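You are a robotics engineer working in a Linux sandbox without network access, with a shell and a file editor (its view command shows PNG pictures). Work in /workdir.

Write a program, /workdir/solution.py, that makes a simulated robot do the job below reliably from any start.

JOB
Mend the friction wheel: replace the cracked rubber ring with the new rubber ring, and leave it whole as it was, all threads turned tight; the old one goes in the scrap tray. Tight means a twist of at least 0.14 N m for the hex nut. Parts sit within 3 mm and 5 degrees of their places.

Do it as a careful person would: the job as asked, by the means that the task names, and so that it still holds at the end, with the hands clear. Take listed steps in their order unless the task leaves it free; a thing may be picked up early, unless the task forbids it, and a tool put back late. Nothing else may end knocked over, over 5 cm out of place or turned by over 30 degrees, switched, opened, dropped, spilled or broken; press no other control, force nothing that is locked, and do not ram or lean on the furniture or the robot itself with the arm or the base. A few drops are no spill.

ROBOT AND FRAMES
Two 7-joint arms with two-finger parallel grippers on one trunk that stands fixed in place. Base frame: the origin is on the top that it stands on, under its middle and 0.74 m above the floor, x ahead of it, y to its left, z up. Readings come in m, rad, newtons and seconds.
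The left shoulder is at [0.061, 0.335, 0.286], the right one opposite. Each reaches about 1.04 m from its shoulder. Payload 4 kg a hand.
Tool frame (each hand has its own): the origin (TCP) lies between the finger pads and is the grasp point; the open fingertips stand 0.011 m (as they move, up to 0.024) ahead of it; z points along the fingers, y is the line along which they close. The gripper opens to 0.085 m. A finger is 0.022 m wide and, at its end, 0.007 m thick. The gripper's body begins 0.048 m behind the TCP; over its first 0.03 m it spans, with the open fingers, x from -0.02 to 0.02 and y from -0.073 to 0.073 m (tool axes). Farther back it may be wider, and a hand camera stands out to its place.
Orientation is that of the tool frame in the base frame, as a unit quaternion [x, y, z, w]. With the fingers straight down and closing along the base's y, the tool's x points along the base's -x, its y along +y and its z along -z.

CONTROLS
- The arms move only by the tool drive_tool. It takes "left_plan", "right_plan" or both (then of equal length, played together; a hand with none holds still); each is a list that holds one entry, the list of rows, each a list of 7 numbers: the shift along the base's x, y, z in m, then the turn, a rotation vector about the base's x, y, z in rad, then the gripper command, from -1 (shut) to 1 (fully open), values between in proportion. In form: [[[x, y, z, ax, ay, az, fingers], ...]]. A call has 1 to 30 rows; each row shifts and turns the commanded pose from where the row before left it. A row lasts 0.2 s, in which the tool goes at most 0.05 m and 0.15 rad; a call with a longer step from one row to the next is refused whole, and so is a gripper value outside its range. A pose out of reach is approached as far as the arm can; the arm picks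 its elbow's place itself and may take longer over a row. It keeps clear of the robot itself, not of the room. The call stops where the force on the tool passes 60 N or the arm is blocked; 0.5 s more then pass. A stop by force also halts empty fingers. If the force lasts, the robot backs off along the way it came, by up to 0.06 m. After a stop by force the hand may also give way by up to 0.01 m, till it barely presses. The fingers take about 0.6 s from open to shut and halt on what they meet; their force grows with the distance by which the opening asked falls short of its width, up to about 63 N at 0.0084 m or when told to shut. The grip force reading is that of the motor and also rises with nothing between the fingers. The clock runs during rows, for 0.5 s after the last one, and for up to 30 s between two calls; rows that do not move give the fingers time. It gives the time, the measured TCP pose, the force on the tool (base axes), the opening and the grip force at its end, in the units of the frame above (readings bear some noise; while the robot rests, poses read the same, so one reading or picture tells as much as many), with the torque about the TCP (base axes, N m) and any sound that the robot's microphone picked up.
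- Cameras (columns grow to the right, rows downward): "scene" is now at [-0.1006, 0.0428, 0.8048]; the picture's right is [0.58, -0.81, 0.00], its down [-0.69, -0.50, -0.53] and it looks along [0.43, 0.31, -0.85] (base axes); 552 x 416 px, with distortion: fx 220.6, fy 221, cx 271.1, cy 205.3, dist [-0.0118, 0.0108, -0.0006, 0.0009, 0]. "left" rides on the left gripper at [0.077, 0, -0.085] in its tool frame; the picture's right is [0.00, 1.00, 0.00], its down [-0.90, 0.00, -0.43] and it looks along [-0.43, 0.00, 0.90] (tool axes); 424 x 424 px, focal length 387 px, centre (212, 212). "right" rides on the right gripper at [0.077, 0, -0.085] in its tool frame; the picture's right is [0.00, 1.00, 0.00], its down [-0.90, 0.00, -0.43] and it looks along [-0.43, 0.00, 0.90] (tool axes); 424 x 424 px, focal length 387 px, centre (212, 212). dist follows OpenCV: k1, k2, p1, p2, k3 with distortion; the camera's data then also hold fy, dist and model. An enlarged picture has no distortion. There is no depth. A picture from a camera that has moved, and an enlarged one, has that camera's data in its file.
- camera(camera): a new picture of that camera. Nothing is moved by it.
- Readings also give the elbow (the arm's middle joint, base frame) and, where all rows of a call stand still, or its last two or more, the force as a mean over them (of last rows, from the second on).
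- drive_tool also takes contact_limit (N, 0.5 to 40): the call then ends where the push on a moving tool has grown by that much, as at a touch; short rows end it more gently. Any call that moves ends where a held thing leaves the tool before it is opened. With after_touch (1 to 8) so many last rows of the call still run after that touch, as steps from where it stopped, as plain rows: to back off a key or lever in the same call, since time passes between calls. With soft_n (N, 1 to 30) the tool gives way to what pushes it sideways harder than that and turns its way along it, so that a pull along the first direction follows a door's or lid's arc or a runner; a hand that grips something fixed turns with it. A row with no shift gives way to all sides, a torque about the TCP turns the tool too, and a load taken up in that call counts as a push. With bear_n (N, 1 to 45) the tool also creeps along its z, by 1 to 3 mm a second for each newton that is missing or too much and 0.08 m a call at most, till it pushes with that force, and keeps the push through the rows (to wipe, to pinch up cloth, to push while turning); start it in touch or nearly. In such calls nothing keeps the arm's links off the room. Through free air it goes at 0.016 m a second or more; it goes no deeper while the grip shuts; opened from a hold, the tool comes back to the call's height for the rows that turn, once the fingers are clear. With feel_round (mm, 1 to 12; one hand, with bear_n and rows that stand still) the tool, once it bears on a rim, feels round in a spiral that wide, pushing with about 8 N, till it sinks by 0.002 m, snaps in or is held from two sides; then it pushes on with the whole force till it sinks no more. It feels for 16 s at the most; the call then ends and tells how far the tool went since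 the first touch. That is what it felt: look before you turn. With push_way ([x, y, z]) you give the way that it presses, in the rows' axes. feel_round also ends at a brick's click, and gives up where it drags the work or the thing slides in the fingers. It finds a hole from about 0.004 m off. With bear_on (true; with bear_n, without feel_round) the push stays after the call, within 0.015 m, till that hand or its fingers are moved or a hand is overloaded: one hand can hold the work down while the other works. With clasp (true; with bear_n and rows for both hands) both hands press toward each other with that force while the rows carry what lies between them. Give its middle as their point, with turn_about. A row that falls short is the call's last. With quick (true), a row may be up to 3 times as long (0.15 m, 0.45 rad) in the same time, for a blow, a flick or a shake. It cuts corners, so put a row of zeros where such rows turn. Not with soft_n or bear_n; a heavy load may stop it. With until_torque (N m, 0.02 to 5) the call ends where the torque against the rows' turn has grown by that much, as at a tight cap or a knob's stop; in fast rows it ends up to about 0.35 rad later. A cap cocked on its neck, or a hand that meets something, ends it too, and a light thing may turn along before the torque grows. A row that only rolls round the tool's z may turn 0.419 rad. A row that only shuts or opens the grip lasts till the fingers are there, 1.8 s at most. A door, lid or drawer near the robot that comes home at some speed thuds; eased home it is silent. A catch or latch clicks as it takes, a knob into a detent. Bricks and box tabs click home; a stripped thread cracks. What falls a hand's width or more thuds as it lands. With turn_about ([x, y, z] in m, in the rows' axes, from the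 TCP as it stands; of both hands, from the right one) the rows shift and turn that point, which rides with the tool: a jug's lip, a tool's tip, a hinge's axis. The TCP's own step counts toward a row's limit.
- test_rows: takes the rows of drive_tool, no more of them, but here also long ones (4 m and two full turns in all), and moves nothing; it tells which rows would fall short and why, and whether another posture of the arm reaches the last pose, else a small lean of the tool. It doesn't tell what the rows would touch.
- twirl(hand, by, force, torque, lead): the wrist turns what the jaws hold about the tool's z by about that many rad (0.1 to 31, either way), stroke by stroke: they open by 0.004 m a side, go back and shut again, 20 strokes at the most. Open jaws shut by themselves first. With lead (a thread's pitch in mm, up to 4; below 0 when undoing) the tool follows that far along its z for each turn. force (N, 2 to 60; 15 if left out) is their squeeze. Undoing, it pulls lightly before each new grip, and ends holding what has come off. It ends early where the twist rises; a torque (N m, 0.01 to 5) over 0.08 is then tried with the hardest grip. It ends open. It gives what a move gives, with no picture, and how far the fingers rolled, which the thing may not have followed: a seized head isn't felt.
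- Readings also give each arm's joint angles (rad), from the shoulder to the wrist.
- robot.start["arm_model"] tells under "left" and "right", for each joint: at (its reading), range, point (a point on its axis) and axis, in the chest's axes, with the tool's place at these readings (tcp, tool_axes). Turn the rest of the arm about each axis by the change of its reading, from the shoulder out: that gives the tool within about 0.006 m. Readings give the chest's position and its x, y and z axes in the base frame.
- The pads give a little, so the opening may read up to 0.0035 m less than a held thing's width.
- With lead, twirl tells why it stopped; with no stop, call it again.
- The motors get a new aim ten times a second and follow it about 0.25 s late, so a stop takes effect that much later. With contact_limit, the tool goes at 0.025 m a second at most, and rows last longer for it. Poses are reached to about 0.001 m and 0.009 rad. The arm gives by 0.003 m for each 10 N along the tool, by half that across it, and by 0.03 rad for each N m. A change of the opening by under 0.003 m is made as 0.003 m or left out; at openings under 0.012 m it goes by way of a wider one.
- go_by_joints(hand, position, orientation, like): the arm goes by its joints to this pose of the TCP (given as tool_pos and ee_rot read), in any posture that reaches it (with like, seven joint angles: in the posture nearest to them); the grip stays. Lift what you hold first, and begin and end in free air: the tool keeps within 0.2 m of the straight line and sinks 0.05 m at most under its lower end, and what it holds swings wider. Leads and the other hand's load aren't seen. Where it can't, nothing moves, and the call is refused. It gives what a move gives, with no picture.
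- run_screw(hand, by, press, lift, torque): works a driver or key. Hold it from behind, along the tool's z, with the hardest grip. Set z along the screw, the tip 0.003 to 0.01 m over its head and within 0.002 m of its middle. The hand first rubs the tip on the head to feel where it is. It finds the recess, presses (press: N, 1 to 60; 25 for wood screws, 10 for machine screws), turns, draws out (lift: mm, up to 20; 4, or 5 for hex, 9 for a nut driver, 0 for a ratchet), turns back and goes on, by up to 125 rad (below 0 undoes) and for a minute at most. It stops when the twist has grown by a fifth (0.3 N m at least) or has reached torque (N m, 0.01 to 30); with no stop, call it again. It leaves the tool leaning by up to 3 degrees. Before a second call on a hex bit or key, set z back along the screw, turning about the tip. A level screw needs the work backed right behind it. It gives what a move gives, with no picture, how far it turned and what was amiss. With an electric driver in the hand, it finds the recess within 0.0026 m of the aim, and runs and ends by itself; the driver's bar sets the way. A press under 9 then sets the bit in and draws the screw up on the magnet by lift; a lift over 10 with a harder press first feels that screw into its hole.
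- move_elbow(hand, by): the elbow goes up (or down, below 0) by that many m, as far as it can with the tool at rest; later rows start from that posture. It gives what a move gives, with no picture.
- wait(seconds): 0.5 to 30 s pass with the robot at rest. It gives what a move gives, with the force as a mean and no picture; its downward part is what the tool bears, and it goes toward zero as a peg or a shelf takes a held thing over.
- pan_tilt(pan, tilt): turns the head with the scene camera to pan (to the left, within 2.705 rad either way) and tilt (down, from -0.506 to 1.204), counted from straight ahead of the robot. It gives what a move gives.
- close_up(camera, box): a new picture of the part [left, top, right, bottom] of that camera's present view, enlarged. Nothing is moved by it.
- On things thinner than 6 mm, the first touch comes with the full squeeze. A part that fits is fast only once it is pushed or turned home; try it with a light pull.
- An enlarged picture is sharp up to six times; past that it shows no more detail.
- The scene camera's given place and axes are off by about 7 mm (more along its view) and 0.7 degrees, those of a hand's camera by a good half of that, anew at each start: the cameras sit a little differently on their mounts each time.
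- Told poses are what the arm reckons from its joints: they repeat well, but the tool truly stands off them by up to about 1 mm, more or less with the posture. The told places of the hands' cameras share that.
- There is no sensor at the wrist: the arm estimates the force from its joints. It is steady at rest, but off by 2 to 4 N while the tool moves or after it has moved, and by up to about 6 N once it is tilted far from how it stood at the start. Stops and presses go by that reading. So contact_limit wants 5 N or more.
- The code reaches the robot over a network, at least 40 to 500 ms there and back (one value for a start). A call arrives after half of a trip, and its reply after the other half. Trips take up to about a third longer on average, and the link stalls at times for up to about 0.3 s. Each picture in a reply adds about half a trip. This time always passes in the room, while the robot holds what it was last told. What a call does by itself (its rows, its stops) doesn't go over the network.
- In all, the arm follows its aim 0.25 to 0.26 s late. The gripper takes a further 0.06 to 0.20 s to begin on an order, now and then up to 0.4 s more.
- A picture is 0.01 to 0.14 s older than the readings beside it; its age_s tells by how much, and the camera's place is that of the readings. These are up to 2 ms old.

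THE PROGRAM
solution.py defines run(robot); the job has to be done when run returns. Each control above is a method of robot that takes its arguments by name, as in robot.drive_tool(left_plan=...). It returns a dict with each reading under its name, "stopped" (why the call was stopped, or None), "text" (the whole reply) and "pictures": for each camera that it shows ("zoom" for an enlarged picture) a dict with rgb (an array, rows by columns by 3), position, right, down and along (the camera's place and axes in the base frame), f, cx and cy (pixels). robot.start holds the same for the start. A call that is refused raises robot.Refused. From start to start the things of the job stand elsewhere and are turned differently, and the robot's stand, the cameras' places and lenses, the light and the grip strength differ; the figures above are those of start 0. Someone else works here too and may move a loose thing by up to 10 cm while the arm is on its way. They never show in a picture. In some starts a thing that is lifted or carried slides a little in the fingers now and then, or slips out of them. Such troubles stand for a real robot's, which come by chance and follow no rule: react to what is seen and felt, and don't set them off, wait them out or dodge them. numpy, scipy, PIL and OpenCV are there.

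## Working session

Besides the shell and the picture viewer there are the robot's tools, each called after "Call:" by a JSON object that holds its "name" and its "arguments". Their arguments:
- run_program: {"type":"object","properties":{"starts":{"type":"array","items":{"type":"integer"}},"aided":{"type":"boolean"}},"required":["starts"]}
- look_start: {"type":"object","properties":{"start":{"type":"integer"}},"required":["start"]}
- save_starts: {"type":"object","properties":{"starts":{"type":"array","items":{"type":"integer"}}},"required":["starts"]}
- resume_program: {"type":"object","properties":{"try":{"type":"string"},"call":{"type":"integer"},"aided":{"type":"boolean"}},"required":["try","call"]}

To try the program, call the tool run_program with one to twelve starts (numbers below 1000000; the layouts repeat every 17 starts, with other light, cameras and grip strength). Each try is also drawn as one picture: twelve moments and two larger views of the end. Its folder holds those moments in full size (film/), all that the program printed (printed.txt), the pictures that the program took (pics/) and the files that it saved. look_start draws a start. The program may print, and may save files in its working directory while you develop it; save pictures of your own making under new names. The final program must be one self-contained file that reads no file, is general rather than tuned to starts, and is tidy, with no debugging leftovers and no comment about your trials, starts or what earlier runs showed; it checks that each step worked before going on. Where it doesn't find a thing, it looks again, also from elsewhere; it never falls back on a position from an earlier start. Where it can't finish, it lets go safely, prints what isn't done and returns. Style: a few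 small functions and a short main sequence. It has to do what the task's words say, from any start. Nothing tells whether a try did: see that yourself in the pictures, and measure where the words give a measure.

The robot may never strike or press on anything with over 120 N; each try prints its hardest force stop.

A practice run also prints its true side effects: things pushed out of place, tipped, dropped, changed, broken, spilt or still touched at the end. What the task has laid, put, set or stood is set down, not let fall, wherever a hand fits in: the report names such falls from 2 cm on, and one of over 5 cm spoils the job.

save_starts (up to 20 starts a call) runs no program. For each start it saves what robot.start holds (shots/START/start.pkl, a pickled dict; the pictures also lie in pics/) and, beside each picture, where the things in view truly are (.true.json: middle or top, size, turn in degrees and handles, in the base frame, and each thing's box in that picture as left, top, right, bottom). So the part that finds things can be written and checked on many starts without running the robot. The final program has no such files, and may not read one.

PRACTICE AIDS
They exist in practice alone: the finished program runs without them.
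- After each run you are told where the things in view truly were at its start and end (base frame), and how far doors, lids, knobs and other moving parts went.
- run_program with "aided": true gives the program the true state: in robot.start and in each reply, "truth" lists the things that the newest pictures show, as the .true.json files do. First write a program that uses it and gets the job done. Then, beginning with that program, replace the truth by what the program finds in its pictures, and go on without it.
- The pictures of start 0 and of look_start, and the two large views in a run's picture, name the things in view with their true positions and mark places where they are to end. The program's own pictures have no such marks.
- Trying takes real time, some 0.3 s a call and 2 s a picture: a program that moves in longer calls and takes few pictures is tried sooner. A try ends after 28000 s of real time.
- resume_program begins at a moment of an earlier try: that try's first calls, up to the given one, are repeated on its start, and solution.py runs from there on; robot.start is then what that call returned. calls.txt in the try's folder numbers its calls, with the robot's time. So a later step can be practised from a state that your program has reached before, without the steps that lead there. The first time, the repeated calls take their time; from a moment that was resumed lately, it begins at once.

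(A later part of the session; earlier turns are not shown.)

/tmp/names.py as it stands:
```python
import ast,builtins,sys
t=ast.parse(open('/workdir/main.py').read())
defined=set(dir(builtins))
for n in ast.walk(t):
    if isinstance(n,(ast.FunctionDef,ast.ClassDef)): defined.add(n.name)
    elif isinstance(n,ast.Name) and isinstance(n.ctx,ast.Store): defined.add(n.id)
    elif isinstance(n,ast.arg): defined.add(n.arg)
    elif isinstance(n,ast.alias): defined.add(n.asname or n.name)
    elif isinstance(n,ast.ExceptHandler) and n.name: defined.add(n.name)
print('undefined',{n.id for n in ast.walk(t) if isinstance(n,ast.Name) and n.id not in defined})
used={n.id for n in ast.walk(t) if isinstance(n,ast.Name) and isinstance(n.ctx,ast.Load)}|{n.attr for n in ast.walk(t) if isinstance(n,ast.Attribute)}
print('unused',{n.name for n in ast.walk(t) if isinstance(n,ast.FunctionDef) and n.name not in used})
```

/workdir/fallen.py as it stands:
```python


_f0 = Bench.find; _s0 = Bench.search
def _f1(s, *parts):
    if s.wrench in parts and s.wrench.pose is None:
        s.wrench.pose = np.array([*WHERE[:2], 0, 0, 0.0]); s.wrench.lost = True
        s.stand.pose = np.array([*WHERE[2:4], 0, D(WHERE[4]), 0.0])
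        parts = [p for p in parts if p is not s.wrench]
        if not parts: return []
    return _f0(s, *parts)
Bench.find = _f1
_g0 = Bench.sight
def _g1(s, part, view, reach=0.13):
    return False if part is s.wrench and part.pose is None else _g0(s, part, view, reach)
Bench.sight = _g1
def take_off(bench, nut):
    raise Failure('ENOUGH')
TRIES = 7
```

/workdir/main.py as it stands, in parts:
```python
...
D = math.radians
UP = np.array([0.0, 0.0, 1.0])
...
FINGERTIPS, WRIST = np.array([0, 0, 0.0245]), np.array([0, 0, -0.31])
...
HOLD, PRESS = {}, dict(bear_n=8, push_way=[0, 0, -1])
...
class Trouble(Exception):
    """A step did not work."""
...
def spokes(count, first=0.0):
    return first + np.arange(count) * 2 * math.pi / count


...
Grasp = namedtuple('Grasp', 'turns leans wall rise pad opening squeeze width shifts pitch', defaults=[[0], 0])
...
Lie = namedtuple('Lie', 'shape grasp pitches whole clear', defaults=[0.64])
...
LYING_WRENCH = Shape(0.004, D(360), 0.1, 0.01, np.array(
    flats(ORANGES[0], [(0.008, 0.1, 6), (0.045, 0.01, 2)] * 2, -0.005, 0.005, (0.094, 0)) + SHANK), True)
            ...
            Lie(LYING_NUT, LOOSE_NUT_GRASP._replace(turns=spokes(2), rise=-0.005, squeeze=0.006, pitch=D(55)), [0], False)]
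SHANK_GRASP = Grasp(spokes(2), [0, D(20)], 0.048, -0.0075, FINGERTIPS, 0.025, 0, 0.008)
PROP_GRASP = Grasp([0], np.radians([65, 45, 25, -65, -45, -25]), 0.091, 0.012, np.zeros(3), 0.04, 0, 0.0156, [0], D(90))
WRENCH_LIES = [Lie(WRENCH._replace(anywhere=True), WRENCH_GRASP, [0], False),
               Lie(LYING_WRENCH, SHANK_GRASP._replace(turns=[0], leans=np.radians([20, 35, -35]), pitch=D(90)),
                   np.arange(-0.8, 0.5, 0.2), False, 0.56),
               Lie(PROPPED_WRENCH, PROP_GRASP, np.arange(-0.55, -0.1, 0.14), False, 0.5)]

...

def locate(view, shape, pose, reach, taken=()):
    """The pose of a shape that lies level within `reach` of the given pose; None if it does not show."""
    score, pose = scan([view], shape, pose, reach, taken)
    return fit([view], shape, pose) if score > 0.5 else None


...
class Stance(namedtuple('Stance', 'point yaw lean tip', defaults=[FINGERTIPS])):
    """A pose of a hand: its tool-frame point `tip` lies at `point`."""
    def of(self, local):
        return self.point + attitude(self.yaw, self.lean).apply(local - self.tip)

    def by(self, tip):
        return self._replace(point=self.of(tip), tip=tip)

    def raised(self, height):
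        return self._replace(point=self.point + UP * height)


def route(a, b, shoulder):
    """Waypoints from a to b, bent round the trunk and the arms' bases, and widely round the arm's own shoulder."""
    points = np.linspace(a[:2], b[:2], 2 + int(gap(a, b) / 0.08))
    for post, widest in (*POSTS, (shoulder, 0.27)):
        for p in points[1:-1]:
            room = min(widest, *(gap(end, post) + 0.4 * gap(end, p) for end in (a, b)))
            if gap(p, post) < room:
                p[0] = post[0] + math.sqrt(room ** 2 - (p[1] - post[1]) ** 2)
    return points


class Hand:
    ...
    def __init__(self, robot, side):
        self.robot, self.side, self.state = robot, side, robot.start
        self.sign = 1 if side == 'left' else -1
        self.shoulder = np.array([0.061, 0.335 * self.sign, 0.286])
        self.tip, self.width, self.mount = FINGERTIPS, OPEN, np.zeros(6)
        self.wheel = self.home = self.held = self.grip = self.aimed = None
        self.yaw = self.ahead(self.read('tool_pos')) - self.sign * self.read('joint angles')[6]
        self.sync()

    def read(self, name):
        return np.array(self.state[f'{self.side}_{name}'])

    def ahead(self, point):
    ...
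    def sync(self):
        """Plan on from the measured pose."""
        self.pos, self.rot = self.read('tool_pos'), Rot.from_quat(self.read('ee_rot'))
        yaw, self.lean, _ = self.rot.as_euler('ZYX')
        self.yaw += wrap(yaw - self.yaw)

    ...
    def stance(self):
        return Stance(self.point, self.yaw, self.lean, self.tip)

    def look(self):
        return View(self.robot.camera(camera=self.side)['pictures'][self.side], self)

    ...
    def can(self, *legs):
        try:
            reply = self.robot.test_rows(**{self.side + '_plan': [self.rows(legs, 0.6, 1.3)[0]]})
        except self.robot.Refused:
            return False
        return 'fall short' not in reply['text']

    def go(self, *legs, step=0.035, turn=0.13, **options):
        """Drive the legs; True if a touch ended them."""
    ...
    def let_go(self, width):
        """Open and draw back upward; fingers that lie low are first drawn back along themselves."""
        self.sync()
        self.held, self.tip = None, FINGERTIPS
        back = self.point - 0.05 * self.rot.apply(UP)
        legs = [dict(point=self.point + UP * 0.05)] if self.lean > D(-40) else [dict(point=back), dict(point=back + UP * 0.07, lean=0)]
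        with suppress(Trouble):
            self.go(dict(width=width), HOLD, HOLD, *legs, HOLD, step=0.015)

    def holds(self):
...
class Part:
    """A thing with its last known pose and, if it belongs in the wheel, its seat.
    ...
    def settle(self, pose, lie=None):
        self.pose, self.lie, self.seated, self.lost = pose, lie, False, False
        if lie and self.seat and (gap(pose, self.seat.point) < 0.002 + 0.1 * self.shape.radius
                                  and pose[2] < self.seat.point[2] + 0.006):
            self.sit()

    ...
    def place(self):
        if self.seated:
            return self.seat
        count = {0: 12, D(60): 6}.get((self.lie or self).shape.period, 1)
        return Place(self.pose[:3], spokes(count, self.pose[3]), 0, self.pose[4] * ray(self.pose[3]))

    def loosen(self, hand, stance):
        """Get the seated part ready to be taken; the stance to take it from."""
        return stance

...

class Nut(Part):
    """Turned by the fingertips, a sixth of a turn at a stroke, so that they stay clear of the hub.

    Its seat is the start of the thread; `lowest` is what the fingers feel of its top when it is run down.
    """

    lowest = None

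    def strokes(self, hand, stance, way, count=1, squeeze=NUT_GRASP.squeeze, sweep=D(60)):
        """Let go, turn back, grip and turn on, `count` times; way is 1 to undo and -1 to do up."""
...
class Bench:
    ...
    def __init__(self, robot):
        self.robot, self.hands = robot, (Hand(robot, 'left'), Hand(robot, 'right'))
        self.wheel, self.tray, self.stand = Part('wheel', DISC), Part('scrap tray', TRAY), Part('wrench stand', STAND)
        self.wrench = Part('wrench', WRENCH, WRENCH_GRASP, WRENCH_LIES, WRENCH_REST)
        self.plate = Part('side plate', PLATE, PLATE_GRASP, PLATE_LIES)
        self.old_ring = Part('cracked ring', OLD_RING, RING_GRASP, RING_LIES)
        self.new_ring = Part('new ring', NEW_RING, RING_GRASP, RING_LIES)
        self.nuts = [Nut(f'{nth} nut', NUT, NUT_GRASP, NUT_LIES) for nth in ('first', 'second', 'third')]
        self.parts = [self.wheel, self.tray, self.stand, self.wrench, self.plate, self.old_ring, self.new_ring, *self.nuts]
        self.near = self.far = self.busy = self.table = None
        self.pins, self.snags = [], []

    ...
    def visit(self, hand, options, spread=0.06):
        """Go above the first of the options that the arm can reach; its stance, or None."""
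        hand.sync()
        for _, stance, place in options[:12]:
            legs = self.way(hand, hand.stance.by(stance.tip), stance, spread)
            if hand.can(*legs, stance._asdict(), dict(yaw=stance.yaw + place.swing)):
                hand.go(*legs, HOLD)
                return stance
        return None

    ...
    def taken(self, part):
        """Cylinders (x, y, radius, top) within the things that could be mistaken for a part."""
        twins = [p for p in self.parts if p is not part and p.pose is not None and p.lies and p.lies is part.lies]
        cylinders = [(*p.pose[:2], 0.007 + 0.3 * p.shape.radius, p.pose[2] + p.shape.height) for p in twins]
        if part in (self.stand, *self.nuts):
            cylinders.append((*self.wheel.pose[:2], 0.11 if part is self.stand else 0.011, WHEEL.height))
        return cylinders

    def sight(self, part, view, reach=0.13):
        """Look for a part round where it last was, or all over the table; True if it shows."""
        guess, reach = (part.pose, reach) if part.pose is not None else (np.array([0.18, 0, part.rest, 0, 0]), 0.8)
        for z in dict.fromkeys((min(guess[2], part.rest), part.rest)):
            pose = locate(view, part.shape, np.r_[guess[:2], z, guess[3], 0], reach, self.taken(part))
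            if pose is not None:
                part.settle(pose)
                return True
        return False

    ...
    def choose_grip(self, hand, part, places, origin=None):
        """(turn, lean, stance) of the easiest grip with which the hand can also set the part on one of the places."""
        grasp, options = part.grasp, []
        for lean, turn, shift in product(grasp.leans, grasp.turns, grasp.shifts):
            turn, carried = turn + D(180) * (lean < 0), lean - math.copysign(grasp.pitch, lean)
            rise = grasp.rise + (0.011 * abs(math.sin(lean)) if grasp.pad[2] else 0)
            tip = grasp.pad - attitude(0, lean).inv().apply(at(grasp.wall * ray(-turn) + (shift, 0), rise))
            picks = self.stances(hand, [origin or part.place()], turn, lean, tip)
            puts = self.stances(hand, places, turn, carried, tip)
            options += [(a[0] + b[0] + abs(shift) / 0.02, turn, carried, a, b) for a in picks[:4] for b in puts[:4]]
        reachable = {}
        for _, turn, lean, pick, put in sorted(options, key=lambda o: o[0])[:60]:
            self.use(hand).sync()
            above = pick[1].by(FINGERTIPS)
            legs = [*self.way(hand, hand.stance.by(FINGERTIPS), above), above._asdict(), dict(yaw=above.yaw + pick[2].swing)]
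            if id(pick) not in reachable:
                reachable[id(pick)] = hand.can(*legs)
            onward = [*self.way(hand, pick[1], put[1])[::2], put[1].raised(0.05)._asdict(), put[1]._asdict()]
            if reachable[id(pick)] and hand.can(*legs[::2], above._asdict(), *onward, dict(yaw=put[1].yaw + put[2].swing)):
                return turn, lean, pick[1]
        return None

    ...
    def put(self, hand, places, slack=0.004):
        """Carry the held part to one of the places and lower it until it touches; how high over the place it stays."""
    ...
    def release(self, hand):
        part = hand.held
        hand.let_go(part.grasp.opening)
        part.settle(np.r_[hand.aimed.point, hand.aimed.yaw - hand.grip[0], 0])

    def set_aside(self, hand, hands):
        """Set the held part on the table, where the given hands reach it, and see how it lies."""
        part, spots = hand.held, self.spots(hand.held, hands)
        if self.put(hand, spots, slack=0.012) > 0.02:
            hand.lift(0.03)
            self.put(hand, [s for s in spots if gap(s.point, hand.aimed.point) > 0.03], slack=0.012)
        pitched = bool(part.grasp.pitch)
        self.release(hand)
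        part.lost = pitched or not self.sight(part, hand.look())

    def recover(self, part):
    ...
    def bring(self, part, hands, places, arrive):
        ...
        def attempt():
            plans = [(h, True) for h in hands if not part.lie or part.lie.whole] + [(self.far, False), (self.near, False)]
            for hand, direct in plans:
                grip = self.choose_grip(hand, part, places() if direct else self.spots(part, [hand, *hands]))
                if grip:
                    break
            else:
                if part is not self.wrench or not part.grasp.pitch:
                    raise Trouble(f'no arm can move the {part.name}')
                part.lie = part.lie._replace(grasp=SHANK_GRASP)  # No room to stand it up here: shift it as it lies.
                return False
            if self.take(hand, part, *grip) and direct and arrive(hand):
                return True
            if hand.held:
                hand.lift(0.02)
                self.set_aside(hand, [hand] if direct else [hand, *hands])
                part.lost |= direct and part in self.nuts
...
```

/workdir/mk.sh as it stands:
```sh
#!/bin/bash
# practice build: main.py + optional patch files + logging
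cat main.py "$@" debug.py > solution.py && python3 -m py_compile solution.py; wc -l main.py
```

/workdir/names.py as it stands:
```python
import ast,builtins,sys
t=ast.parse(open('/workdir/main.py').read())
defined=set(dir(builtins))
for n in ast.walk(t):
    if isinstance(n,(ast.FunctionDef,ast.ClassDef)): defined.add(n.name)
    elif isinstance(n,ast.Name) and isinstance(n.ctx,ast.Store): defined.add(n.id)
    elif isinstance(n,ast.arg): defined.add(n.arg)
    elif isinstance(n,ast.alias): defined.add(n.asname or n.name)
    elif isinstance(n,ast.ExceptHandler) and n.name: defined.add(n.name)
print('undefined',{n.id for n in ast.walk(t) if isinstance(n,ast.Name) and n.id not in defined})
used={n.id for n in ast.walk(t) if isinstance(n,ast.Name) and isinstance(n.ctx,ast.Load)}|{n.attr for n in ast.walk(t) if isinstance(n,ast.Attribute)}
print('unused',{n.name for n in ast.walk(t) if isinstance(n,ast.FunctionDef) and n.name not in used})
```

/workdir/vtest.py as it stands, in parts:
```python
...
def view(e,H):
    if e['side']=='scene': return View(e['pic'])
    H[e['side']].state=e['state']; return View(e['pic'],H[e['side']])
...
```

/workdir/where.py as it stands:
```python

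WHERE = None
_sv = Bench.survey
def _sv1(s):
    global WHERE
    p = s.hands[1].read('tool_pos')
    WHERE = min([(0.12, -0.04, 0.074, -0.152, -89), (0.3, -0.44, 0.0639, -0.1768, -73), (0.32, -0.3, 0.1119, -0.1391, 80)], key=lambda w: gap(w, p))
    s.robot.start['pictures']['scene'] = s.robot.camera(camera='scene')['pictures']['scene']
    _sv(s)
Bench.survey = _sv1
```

```bash
cd /workdir && python3 - <<'EOF'
s=open('main.py').read()
def rep(a,b):
    global s
    assert s.count(a)==1,(s.count(a),a)
    s=s.replace(a,b)
rep('''SHANK_GRASP = Grasp(spokes(2), [0, D(20)], 0.048, -0.0075, FINGERTIPS, 0.025, 0, 0.008)
''','''SHANK_GRASP = Grasp([0], np.radians([20, 35, -35]), 0.048, -0.0075, FINGERTIPS, 0.025, 0, 0.008, [0], D(90))
''')
rep('''               Lie(LYING_WRENCH, SHANK_GRASP._replace(turns=[0], leans=np.radians([20, 35, -35]), pitch=D(90)),
                   np.arange(-0.8, 0.5, 0.2), False, 0.56),
''','''               Lie(LYING_WRENCH, SHANK_GRASP, np.arange(-0.8, 0.5, 0.2), False, 0.56),
''')
rep('''def locate(view, shape, pose, reach, taken=()):''','''def locate(view, shape, pose, reach, taken=(), clear=0.5):''')
rep('''if score > 0.5 else None''','''if score > clear else None''')
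rep('''        for z in dict.fromkeys((min(guess[2], part.rest), part.rest)):
            pose = locate(view, part.shape, np.r_[guess[:2], z, guess[3], 0], reach, self.taken(part))
''','''        clear = 0.62 if part is self.wrench and view.hand else 0.5
        for z in dict.fromkeys((min(guess[2], part.rest), part.rest)):
            pose = locate(view, part.shape, np.r_[guess[:2], z, guess[3], 0], reach, self.taken(part), clear)
''')
rep('''        return self._replace(point=self.point + UP * height)
''','''        return self._replace(point=self.point + UP * height)

    def retreat(self):
        """Legs that draw the open fingers away: upward, or first back along themselves if they lie low."""
        if abs(self.lean) < D(40):
            return [self.by(FINGERTIPS).raised(0.05)._asdict()]
        back = Stance(self.of(FINGERTIPS - UP * 0.05), self.yaw, self.lean)
        return [back._asdict(), back.raised(0.07)._replace(lean=0)._asdict()]

    def trial(self, swing):
        """Legs that show whether an arm can work from here."""
        return [self._asdict(), dict(yaw=self.yaw + swing), *(self.retreat() if abs(self.lean) >= D(40) else [])]
''')
rep('''        """Open and draw back upward; fingers that lie low are first drawn back along themselves."""
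        self.sync()
        self.held, self.tip = None, FINGERTIPS
        back = self.point - 0.05 * self.rot.apply(UP)
        legs = [dict(point=self.point + UP * 0.05)] if self.lean > D(-40) else [dict(point=back), dict(point=back + UP * 0.07, lean=0)]
        with suppress(Trouble):
            self.go(dict(width=width), HOLD, HOLD, *legs, HOLD, step=0.015)
''','''        self.sync()
        self.held, self.tip = None, FINGERTIPS
        with suppress(Trouble):
            self.go(dict(width=width), HOLD, HOLD, *self.stance.retreat(), HOLD, step=0.015)
''')
rep('''hand.can(*legs, stance._asdict(), dict(yaw=stance.yaw + place.swing))''','''hand.can(*legs, *stance.trial(place.swing))''')
rep('''put[1].raised(0.05)._asdict(), put[1]._asdict()]
            if reachable[id(pick)] and hand.can(*legs[::2], above._asdict(), *onward, dict(yaw=put[1].yaw + put[2].swing)):
''','''put[1].raised(0.05)._asdict(), *put[1].trial(put[2].swing)]
            if reachable[id(pick)] and hand.can(*legs[::2], above._asdict(), *onward):
''')
rep('''        if self.put(hand, spots, slack=0.012) > 0.02:''','''        toppled = bool(part.lie) and part.lie.shape is not part.lies[0].shape
        if self.put(hand, spots, slack=0.012) > 0.02:''')
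rep('''        pitched = bool(part.grasp.pitch)
        self.release(hand)
        part.lost = pitched or not self.sight(part, hand.look())
''','''        self.release(hand)
        part.lost = toppled or not self.sight(part, hand.look())
''')
rep('''                if part is not self.wrench or not part.grasp.pitch:
                    raise Trouble(f'no arm can move the {part.name}')
                part.lie = part.lie._replace(grasp=SHANK_GRASP)  # No room to stand it up here: shift it as it lies.
                return False
''','''                return part.out_of_reach()
''')
rep('''    def loosen(self, hand, stance):
        """Get the seated part ready to be taken; the stance to take it from."""
''','''    def out_of_reach(self):
        raise Trouble(f'no arm can move the {self.name}')

    def loosen(self, hand, stance):
        """Get the seated part ready to be taken; the stance to take it from."""
''')
rep('''class Nut(Part):
''','''class Wrench(Part):
    def out_of_reach(self):
        """Where there is no room to stand it up, it is first shifted just as it lies, by the middle of its shank."""
        if not self.grasp.pitch:
            super().out_of_reach()
        middle = self.pose[:3] + Rot.from_euler('ZY', self.pose[3:]).apply((SHANK_GRASP.wall, 0, 0))
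        grasp = SHANK_GRASP._replace(turns=[D(180)], leans=[D(22), D(-22)], wall=0, rise=middle[2] + SHANK_GRASP.rise, pitch=0)
        self.settle(np.r_[middle[:2], 0, self.pose[3], 0], self.lie._replace(grasp=grasp))


class Nut(Part):
''')
rep("self.wrench = Part('wrench'","self.wrench = Wrench('wrench'")
open('main.py','w').write(s)
EOF
python3 names.py; ./mk.sh fallen.py where.py; sed -i 's/^TRIES = 7/TRIES = 10/' fallen.py; ./mk.sh fallen.py where.py
```

```text
undefined set()
unused {'run', '__init__'}
1196 main.py
1196 main.py
```

```bash
cd /workdir && ls && cat mk.sh && wc -l main.py && sed -n 1,420p main.py
```

```text
__pycache__
bl.py
cases.py
core.py
debug.py
dev.py
dmont.py
exp.py
expn.py
fallen.py
far.txt
fast.py
fr.py
ft.py
fv.py
gfit.py
last.sh
lib.py
main.py
main_v1.py
main_v2.py
main_v3.py
main_v4.py
main_v5.py
main_v6.py
mk.sh
mont.py
motion.py
names.py
nd.py
ne.py
ne2.py
ne3.py
ortho.py
pics
pv.py
runs
sc.py
seize.py
shots
sights.py
slip.py
slipn.py
slipw.py
solution.py
start0
t1.py
t2.py
t3.py
topple.py
vision.py
vtest.py
vtest2.py
vtest3.py
vtest4.py
we.py
where.py
ws.py
#!/bin/bash
# practice build: main.py + optional patch files + logging
cat main.py "$@" debug.py > solution.py && python3 -m py_compile solution.py; wc -l main.py
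1196 main.py
"""Replace the cracked rubber ring of the friction wheel with the new one.

The arm beside the wheel breaks the nuts loose with the wrench. The other arm, which has
room to stand upright, takes the wheel apart, changes the ring and puts it together again.
"""
import math
from collections import namedtuple
from contextlib import suppress
from itertools import product

import cv2
import numpy as np
from scipy.optimize import least_squares
from scipy.spatial.transform import Rotation as Rot

D = math.radians
UP = np.array([0.0, 0.0, 1.0])
TRIES = 14

# The robot: tool-frame points, the hand as balls (x, y, z, radius), and the room to leave round its posts.
OPEN = 0.085
FINGERTIPS, WRIST = np.array([0, 0, 0.0245]), np.array([0, 0, -0.31])
BALLS = np.array([(x, side * y, z, r) for x, y, z, r in (
    (-0.007, 0.017, 0.018, 0.005), (0.007, 0.017, 0.018, 0.005), (0, 0.04, -0.025, 0.02), (0, 0.05, -0.07, 0.025),
    (0, 0.01, -0.15, 0.035), (0, 0.01, -0.24, 0.04), (0.075, 0.025, -0.095, 0.025)) for side in (-1, 1)])
POSTS = (((0.0, 0.0), 0.16), ((0.06, 0.33), 0.14), ((0.06, -0.33), 0.14))
HOLD, PRESS = {}, dict(bear_n=8, push_way=[0, 0, -1])

# The wheel: heights of the seats, and the thread.
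RING_SEAT, PLATE_SEAT, NUT_SEAT, THREAD_START, NUT_TOP = 0.033, 0.047, 0.05, 0.0575, 0.06
STUD_CIRCLE, STROKE_RISE = 0.035, 0.00125 / 6


class Trouble(Exception):
    """A step did not work."""


class Failure(Exception):
    """A step did not work, however often it was tried."""


class Seized(Failure):
    """A nut is too tight for the fingers."""


def wrap(angle, period=2 * math.pi):
    return (angle + period / 2) % period - period / 2


def at(xy, z):
    return np.array([xy[0], xy[1], z], float)


def ray(angle):
    return np.stack([np.cos(angle), np.sin(angle)], -1)


def bearing(v):
    return math.atan2(v[1], v[0])


def gap(a, b):
    return math.hypot(a[0] - b[0], a[1] - b[1])


def spokes(count, first=0.0):
    return first + np.arange(count) * 2 * math.pi / count


def attitude(yaw, lean):
    """Fingers down, the camera's side facing `yaw`, the hand leaning that way by `lean`."""
    return Rot.from_euler('ZYX', [yaw, lean, math.pi])


# ---------------------------------------------------------------- what the things look like

# A material: weights on log(red, green, blue) that make it stand out by about 1, and its hue (red/green, green/blue).
BRASS, STEEL, RED = np.array([(0, 2, -2, 0.15, 0.9), (5, 0, -5, 0, 0), (2, -2, 0, 0.9, 0)])
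GREY, BLACK = np.array([(3, 0, -3, 0, 0), (-0.6, -0.6, -0.6, 0, 0)])
ORANGES = np.array([(2, -2, 0, 0.65, 0.75), (0, 2, -2, 0.65, 0.75)])
# Weights that turn a step in those logs into steps in brightness and in hue.
CHANGE = np.array([(0.4, 4, 0), (0.4, -4, 3), (0.4, 0, -3)])

# An outline. grain: the step of a search; period: the turn after which it looks the same, 0 if round;
# anywhere: it is to be told from any background, not only from the usual one.
Shape = namedtuple('Shape', 'grain period radius height edges anywhere', defaults=[False])
# How a thing is taken: `wall` from its axis and `rise` over its foot, by the tool's point `pad`.
# In a tight spot one of the `shifts` along the pads helps. The hand then pitches by `pitch` to stand it up.
# A negative lean is the same grasp with the hand turned over.
Grasp = namedtuple('Grasp', 'turns leans wall rise pad opening squeeze width shifts pitch', defaults=[[0], 0])
# A way in which a fallen thing may lie. whole: its outline tells enough to take it straight to its place;
# clear: the contrast at which that outline counts as seen.
Lie = namedtuple('Lie', 'shape grasp pitches whole clear', defaults=[0.64])


def rim(tint, radius, foot, top, count, centre=(0, 0)):
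    """Edge points (x, y, normal, foot, top, tint) of a round wall; a negative radius is a hole."""
    return [[*(centre + radius * n), *n, foot, top, *tint] for n in ray(spokes(count))]


def flats(tint, sides, foot, top, centre=(0, 0)):
    """Edge points of a prism; a side is its distance from the axis, its width and its number of points."""
    return [[*(centre + depth * n + width * s * np.array([-n[1], n[0]])), *n, foot, top, *tint]
            for n, (depth, width, count) in zip(ray(spokes(len(sides))), sides) for s in np.linspace(-0.35, 0.35, count)]


def holes(radius, foot, top):
    return [e for centre in STUD_CIRCLE * ray(spokes(3)) for e in rim(BRASS, -radius, foot, top, 10, centre)]


def ring_shape(tint):
    return Shape(0.006, 0, 0.063, 0.014, np.array(rim(tint, 0.063, 0.002, 0.012, 24) + rim(tint, -0.046, 0.002, 0.012, 24)))


DISC = Shape(0.008, 0, 0.07, 0.066, np.array(rim(BRASS, 0.056, 0.048, 0.05, 24)))
WHEEL = Shape(0.004, D(120), 0.07, 0.066, np.array(
    rim(BRASS, 0.056, 0.048, 0.05, 36) + rim(BRASS, -0.0115, 0.062, 0.062, 12) + holes(0.0073, NUT_TOP, NUT_TOP)))
PLATE = Shape(0.003, D(120), 0.056, 0.017, np.array(rim(BRASS, 0.056, 0.001, 0.003, 36) + holes(0.0048, 0, 0.003)))
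NUT = Shape(0.0015, D(60), 0.008, 0.01, np.array(
    flats(STEEL, [(0.0065, 0.0075, 3)] * 6, 0.01, 0.01) + rim(BLACK, 0.004, 0.01, 0.01, 6)))
NEW_RING, OLD_RING, SCRAP_RING = ring_shape(BLACK), ring_shape(GREY), ring_shape(-RED)
TRAY = Shape(0.012, D(90), 0.115, 0.03, np.array(flats(RED, [(0.085, 0.17, 5)] * 4, 0.004, 0.03)))
STAND = Shape(0.005, D(90), 0.05, 0.038, np.array(flats(BLACK, [(0.035, 0.07, 5)] * 4, 0, 0.038)))
WRENCH = Shape(0.006, D(180), 0.047, 0.102, np.array(
    [e for tint in ORANGES for e in flats(tint, [(0.045, 0.01, 2), (0.008, 0.1, 5)] * 2, 0.087, 0.101)]))
WRENCH_REST = 0.006

NUT_GRASP = Grasp([D(30)], [0, D(12), D(20)], 0, 0.002, FINGERTIPS, 0.024, 0.009, 0.013)
PLATE_GRASP = Grasp(spokes(6), [0, D(12)], 0, 0.005, FINGERTIPS, 0.045, 0.02, 0.0327)
RING_GRASP = Grasp([D(90), D(-90)], [0, D(10), D(20)], 0.0545, 0.005, FINGERTIPS, 0.033, 0.008, 0.0182)
WRENCH_GRASP = Grasp(spokes(2), [D(25)], 0, 0.091, np.zeros(3), 0.04, 0, 0.0156)

TILTED_RING = Shape(0.006, 0, 0.063, 0.014, np.array(
    rim(GREY, 0.063, 0.002, 0.012, 32) + rim(GREY, -0.046, 0.002, 0.012, 12)), True)
TILTED_PLATE = Shape(0.005, 0, 0.056, 0.017, np.array(
    rim(BRASS, 0.056, 0.001, 0.003, 32) + rim(BRASS, -0.0115, 0.017, 0.017, 4)), True)
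STANDING_NUT = Shape(0.0014, D(60), 0.008, 0.01, np.array(
    flats(STEEL, [(0.0065, 0.006, 3)] * 6, 0.01, 0.01) + rim(STEEL, -0.004, 0.01, 0.01, 12)), True)
LYING_NUT = Shape(0.0014, D(180), 0.008, 0.007, np.array(
    flats(STEEL, [(0.005, 0.006, 4), (0.00375, 0.009, 5)] * 2, 0.0065, 0.0065)), True)
SHANK = (flats(STEEL, [(0, 0, 0), (0.004, 0.06, 4)] * 2, 0, 0, (0.055, 0))
         + flats(STEEL, [(0, 0, 0), (0.01, 0.02, 2), (0.012, 0.014, 2), (0.01, 0.02, 2)], 0, 0, (0.012, 0)))
LYING_WRENCH = Shape(0.004, D(360), 0.1, 0.01, np.array(
    flats(ORANGES[0], [(0.008, 0.1, 6), (0.045, 0.01, 2)] * 2, -0.005, 0.005, (0.094, 0)) + SHANK), True)
PROPPED_WRENCH = LYING_WRENCH._replace(edges=np.array(rim(ORANGES[0], 0.008, -0.043, 0.043, 14, (0.094, 0)) + SHANK))
RING_LIES = [Lie(TILTED_RING, RING_GRASP, np.arange(0.05, 0.9, 0.15), True)]
PLATE_LIES = [Lie(TILTED_PLATE, PLATE_GRASP, np.arange(0.05, 0.9, 0.15), False)]
LOOSE_NUT_GRASP = NUT_GRASP._replace(shifts=[0, -0.008, 0.008])
NUT_LIES = [Lie(STANDING_NUT, LOOSE_NUT_GRASP, [0], False),
            Lie(LYING_NUT, LOOSE_NUT_GRASP._replace(turns=spokes(2), rise=-0.005, squeeze=0.006, pitch=D(55)), [0], False)]
SHANK_GRASP = Grasp([0], np.radians([20, 35, -35]), 0.048, -0.0075, FINGERTIPS, 0.025, 0, 0.008, [0], D(90))
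PROP_GRASP = Grasp([0], np.radians([65, 45, 25, -65, -45, -25]), 0.091, 0.012, np.zeros(3), 0.04, 0, 0.0156, [0], D(90))
WRENCH_LIES = [Lie(WRENCH._replace(anywhere=True), WRENCH_GRASP, [0], False),
               Lie(LYING_WRENCH, SHANK_GRASP, np.arange(-0.8, 0.5, 0.2), False, 0.56),
               Lie(PROPPED_WRENCH, PROP_GRASP, np.arange(-0.55, -0.1, 0.14), False, 0.5)]


# ---------------------------------------------------------------- seeing

class View:
    """A picture with its camera. A hand's camera is corrected by its mount, and its fingers are blanked out."""

    def __init__(self, picture, hand=None):
        self.picture, self.hand = picture, hand
        self.image = cv2.GaussianBlur(np.log(picture['rgb'].astype(np.float32) + 12), (0, 0), 0.8)
        self.aim(hand.mount if hand else np.zeros(6))
        for side in (-1, 1) if hand else ():
            inner = hand.read('gripper_width') / 2 - 0.002
            finger = [(x, side * y, z) for x in (-0.015, 0.015)
                      for y, z in ((inner, 0.026), (inner + 0.014, 0.026), (inner, -0.035), (0.075, -0.035))]
            self.hide(hand.read('tool_pos') + Rot.from_quat(hand.read('ee_rot')).apply(finger))

    def hide(self, corners):
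        cv2.fillConvexPoly(self.image, cv2.convexHull(self.project(corners).astype(np.int32)), (math.nan,) * 3)

    def aim(self, mount):
        told = np.array([self.picture[k] for k in ('right', 'down', 'along')])
        self.mount = mount
        self.position = self.picture['position'] + mount[:3] @ told
        self.axes = Rot.from_rotvec(mount[3:]).as_matrix() @ told

    def project(self, points):
        p, (right, down, along) = self.picture, np.tensordot(self.axes, points - self.position, (1, -1))
        along = np.maximum(along, 1e-3)
        return np.stack([p['f'] * right / along + (p['cx'] - 0.5), p.get('fy', p['f']) * down / along + (p['cy'] - 0.5)], -1)

    def colours(self, points):
        """Log colours at a table of points; NaN where they are out of sight."""
        return cv2.remap(self.image, self.project(points).astype(np.float32), None, cv2.INTER_LINEAR,
                         borderValue=(math.nan,) * 3)


def outline(view, shape, pose):
    """The shape's silhouette at pose (x, y, z, angle, pitch): points and their normals."""
    edges, turn = shape.edges, Rot.from_euler('ZY', pose[3:])
    normals = turn.apply(np.c_[edges[:, 2:4], np.zeros(len(edges))])
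    foot, top = (pose[:3] + turn.apply(edges[:, [0, 1, k]]) for k in (4, 5))
    facing = np.sum(normals * (view.position - top), axis=1, keepdims=True) > 0
    return np.where(facing, foot, top), normals


def standout(shape, inside, outside):
    """How much the colours inside the shape's edges stand out from those outside."""
    if shape.anywhere:
        return np.linalg.norm((inside - outside) @ CHANGE, axis=-1)
    return np.sum((inside - outside) * shape.edges[:, 6:9], axis=-1)


def contrast(view, shape, pose, shifts):
    """How well the outline shows, from 0 to 1, at each shift from the pose."""
    points, normals = outline(view, shape, pose)
    inside, outside = (view.colours(points + side * shape.grain * normals + shifts[:, None]) for side in (-1, 1))
    steps = standout(shape, inside, outside)
    if shape.anywhere:
        hues = shape.edges[:, 9:]
        uneven = standout(shape, inside, np.roll(inside, 1, axis=1))
        off_hue = np.linalg.norm(np.diff(inside) + hues, axis=-1) / (0.4 + 0.4 * np.linalg.norm(hues, axis=1))
        steps /= (steps + 3 * uneven + 0.15) * (1 + off_hue ** 4)
    else:
        steps = np.tanh(steps)
    return np.nansum(steps, axis=1) / np.maximum(np.isfinite(steps).sum(axis=1), 0.6 * len(normals))


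def trace(view, shape, pose, span):
    """Where the picture's edges lie within `span` of the outline: pixels, and normals weighted by contrast."""
    points, normals = outline(view, shape, pose)
    offsets = np.linspace(-span, span, 25)
    colours = view.colours(points + offsets[:, None, None] * normals)
    profiles = standout(shape, colours[0], colours).T
    profiles[np.isnan(profiles).any(axis=1)] = 0
    rises = np.maximum(np.gradient(profiles, axis=1), 0)
    peaks = np.maximum(rises - 0.5 * rises.max(axis=1, keepdims=True), 0) + 1e-9
    found = points + normals * (peaks @ offsets / peaks.sum(axis=1))[:, None]
    along = view.project(found + 0.001 * np.cross(normals, UP)) - view.project(found)
    weights = np.tanh(rises.sum(axis=1)) / (np.linalg.norm(along, axis=1) + 1e-9)
    return view.project(found), along[:, ::-1] * (1, -1) * weights[:, None]


def fit(views, shape, pose, play=(0.02, 0.02, 0, 1, 0), mount_play=(0,) * 6):
    """The pose, and within `mount_play` the camera's mount, that lay the outline best on the edges."""
    start, scale = np.r_[pose, views[0].mount], np.r_[play, mount_play]
    free, best = scale > 0, start.copy()

    def misses(change):
        best[free] = start[free] + change * scale[free]
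        found = [change]
        for view, (pixels, normals) in zip(views, traces):
            view.aim(best[5:].copy())
            found.append(np.sum((view.project(outline(view, shape, best[:5])[0]) - pixels) * normals, axis=1))
        return np.concatenate(found)

    change, pixel = np.zeros(free.sum()), np.linalg.norm(views[0].position - pose[:3]) / views[0].picture['f']
    for span in (1.5, 0.9, 0.5):
        traces = [trace(view, shape, best[:5], max(span * shape.grain, 3 * pixel)) for view in views]
        change = least_squares(misses, change, loss='soft_l1', f_scale=0.7).x
        misses(change)
    return best[:5]


def scan(views, shape, pose, reach, taken=(), heights=(0,), pitches=(0,)):
    """(contrast, pose) of the best match within `reach` of a pose and off the `taken` cylinders."""
    steps = np.arange(-reach, reach + 1e-6, shape.grain)
    shifts = np.stack(np.meshgrid(steps, steps, heights), -1).reshape(-1, 3)
    centres = pose[:3] + shifts
    pixels = views[0].project(centres + UP * shape.height) / views[0].image.shape[1::-1]
    wanted = (np.abs(pixels - 0.5) < 0.7).all(axis=1) & (np.abs(centres[:, 0] - 0.18) < 0.24)
    for *spot, radius, _ in taken:
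        wanted &= np.linalg.norm(centres[:, :2] - spot, axis=1) > radius
    shifts, best = shifts[wanted], (0, pose)
    for pitch in pitches:
        count = max(1, round(shape.period / D(10) if shape.period else 25 * abs(pitch)))
        for turn in wrap(np.arange(count) / count, 1) * (shape.period or D(360)):
            for some in np.array_split(shifts, len(shifts) // 20000 + 1) if len(shifts) else ():
                turned = pose + (0, 0, 0, turn, pitch)
                scores = contrast(views[0], shape, turned, some)
                likely = np.argsort(-scores)[:1 + len(some) // 20]
                scores = np.mean([scores[likely], *(contrast(view, shape, turned, some[likely]) for view in views[1:])], axis=0)
                if scores.max() > best[0]:
                    best = scores.max(), turned + (*some[likely[scores.argmax()]], 0, 0)
    return best


def locate(view, shape, pose, reach, taken=(), clear=0.5):
    """The pose of a shape that lies level within `reach` of the given pose; None if it does not show."""
    score, pose = scan([view], shape, pose, reach, taken)
    return fit([view], shape, pose) if score > clear else None


def locate_fallen(views, lie, point, reach, taken):
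    """(contrast to spare, pose, lie) of a thing that may lie at any height and slope within `reach` of a point."""
    for view in views:
        for *spot, radius, top in taken:
            view.hide(np.c_[spot + radius * ray(spokes(12)), np.full(12, top)])
    heights = np.arange(0, 0.075, min(4 * lie.shape.grain, 0.012))
    pose = scan(views, lie.shape, np.r_[point[:2], 0, 0, 0], reach, taken, heights, lie.pitches)[1]
    pose = fit(views, lie.shape, pose, (0.02, 0.02, 0.02, 1, 0.3 * (len(lie.pitches) > 1)))
    score = (pose[2] > -0.012) * np.mean([contrast(view, lie.shape, pose, np.zeros((1, 3))) for view in views])
    return score - lie.clear, pose, lie


def bare_table(views):
    """Points of the blue top, each with its distance from anything else."""
    cells = np.stack(np.meshgrid(np.arange(0, 0.48, 0.01), np.arange(-0.8, 0.8, 0.01), [0.0]), -1)[:, :, 0]
    warmths = [view.colours(cells) @ (1, 0, -1) for view in views]
    blue = np.any([warmth < np.nanpercentile(warmth, 20) + 0.2 for warmth in warmths], axis=0).astype(np.uint8)
    room = 0.01 * cv2.distanceTransform(np.pad(blue, 1), cv2.DIST_L2, 5)[1:-1, 1:-1]
    return cells[::2, ::2].reshape(-1, 3), room[::2, ::2].ravel()


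# ---------------------------------------------------------------- moving

class Stance(namedtuple('Stance', 'point yaw lean tip', defaults=[FINGERTIPS])):
    """A pose of a hand: its tool-frame point `tip` lies at `point`."""

    def of(self, local):
        return self.point + attitude(self.yaw, self.lean).apply(local - self.tip)

    def by(self, tip):
        return self._replace(point=self.of(tip), tip=tip)

    def raised(self, height):
        return self._replace(point=self.point + UP * height)

    def retreat(self):
        """Legs that draw the open fingers away: upward, or first back along themselves if they lie low."""
        if abs(self.lean) < D(40):
            return [self.by(FINGERTIPS).raised(0.05)._asdict()]
        back = Stance(self.of(FINGERTIPS - UP * 0.05), self.yaw, self.lean)
        return [back._asdict(), back.raised(0.07)._replace(lean=0)._asdict()]

    def trial(self, swing):
        """Legs that show whether an arm can work from here."""
        return [self._asdict(), dict(yaw=self.yaw + swing), *(self.retreat() if abs(self.lean) >= D(40) else [])]


def route(a, b, shoulder):
    """Waypoints from a to b, bent round the trunk and the arms' bases, and widely round the arm's own shoulder."""
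    points = np.linspace(a[:2], b[:2], 2 + int(gap(a, b) / 0.08))
    for post, widest in (*POSTS, (shoulder, 0.27)):
        for p in points[1:-1]:
            room = min(widest, *(gap(end, post) + 0.4 * gap(end, p) for end in (a, b)))
            if gap(p, post) < room:
                p[0] = post[0] + math.sqrt(room ** 2 - (p[1] - post[1]) ** 2)
    return points


class Hand:
    """An arm. A leg of its moves is a dict with any of a Stance's fields and the fingers' width."""

    def __init__(self, robot, side):
        self.robot, self.side, self.state = robot, side, robot.start
        self.sign = 1 if side == 'left' else -1
        self.shoulder = np.array([0.061, 0.335 * self.sign, 0.286])
        self.tip, self.width, self.mount = FINGERTIPS, OPEN, np.zeros(6)
        self.wheel = self.home = self.held = self.grip = self.aimed = None
        self.yaw = self.ahead(self.read('tool_pos')) - self.sign * self.read('joint angles')[6]
        self.sync()

    def read(self, name):
        return np.array(self.state[f'{self.side}_{name}'])

    def ahead(self, point):
        return bearing(point - self.shoulder)

    def sync(self):
        """Plan on from the measured pose."""
        self.pos, self.rot = self.read('tool_pos'), Rot.from_quat(self.read('ee_rot'))
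        yaw, self.lean, _ = self.rot.as_euler('ZYX')
        self.yaw += wrap(yaw - self.yaw)

    @property
    def point(self):
        return self.pos + self.rot.apply(self.tip)

    @property
    def stance(self):
        return Stance(self.point, self.yaw, self.lean, self.tip)

    def look(self):
        return View(self.robot.camera(camera=self.side)['pictures'][self.side], self)

    def rows(self, legs, step, turn):
        pos, rot, yaw, lean, width, tip, rows = self.pos, self.rot, self.yaw, self.lean, self.width, self.tip, []
        for leg in legs:
            tip, width = leg.get('tip', tip), leg.get('width', width)
            now = np.array([*(pos + rot.apply(tip)), yaw, lean])
            yaw, lean = leg.get('yaw', yaw), leg.get('lean', lean)
            goal = np.array([*leg.get('point', now[:3]), yaw, lean])
            sweep = math.hypot(*(goal - now)[3:])
            way = np.linalg.norm((goal - now)[:3]) + sweep * np.linalg.norm(tip)
            for q in np.linspace(now, goal, 1 + max(1, math.ceil(max(sweep / turn, way / step))))[1:]:
                r = attitude(*q[3:])
                p = q[:3] - r.apply(tip)
                rows.append([*(p - pos).tolist(), *(r * rot.inv()).as_rotvec().tolist(), min(2 * width / OPEN - 1, 1)])
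                pos, rot = p, r
        return rows, (pos, rot, yaw, lean, width, tip)

    def can(self, *legs):
        try:
            reply = self.robot.test_rows(**{self.side + '_plan': [self.rows(legs, 0.6, 1.3)[0]]})
        except self.robot.Refused:
            return False
        return 'fall short' not in reply['text']

    def go(self, *legs, step=0.035, turn=0.13, **options):
        """Drive the legs; True if a touch ended them."""
        rows, goal = self.rows(legs, step, turn)
        for i in range(0, len(rows), 30):
            try:
                self.state = self.robot.drive_tool(**{self.side + '_plan': [rows[i:i + 30]]}, **options)
            except self.robot.Refused as refusal:
                raise Trouble(f'the {self.side} arm refused: {refusal}')
            stopped = self.state['stopped'] or ('out of reach' in self.state['text'] and 'out of reach')
            if stopped:
                break
        self.pos, self.rot, self.yaw, self.lean, self.width, self.tip = goal
        if stopped:
            self.sync()
            if 'as much as was asked' not in self.state['text'] and 'feel_round' not in options:
                raise Trouble(f'the {self.side} arm stopped: {stopped}')
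```

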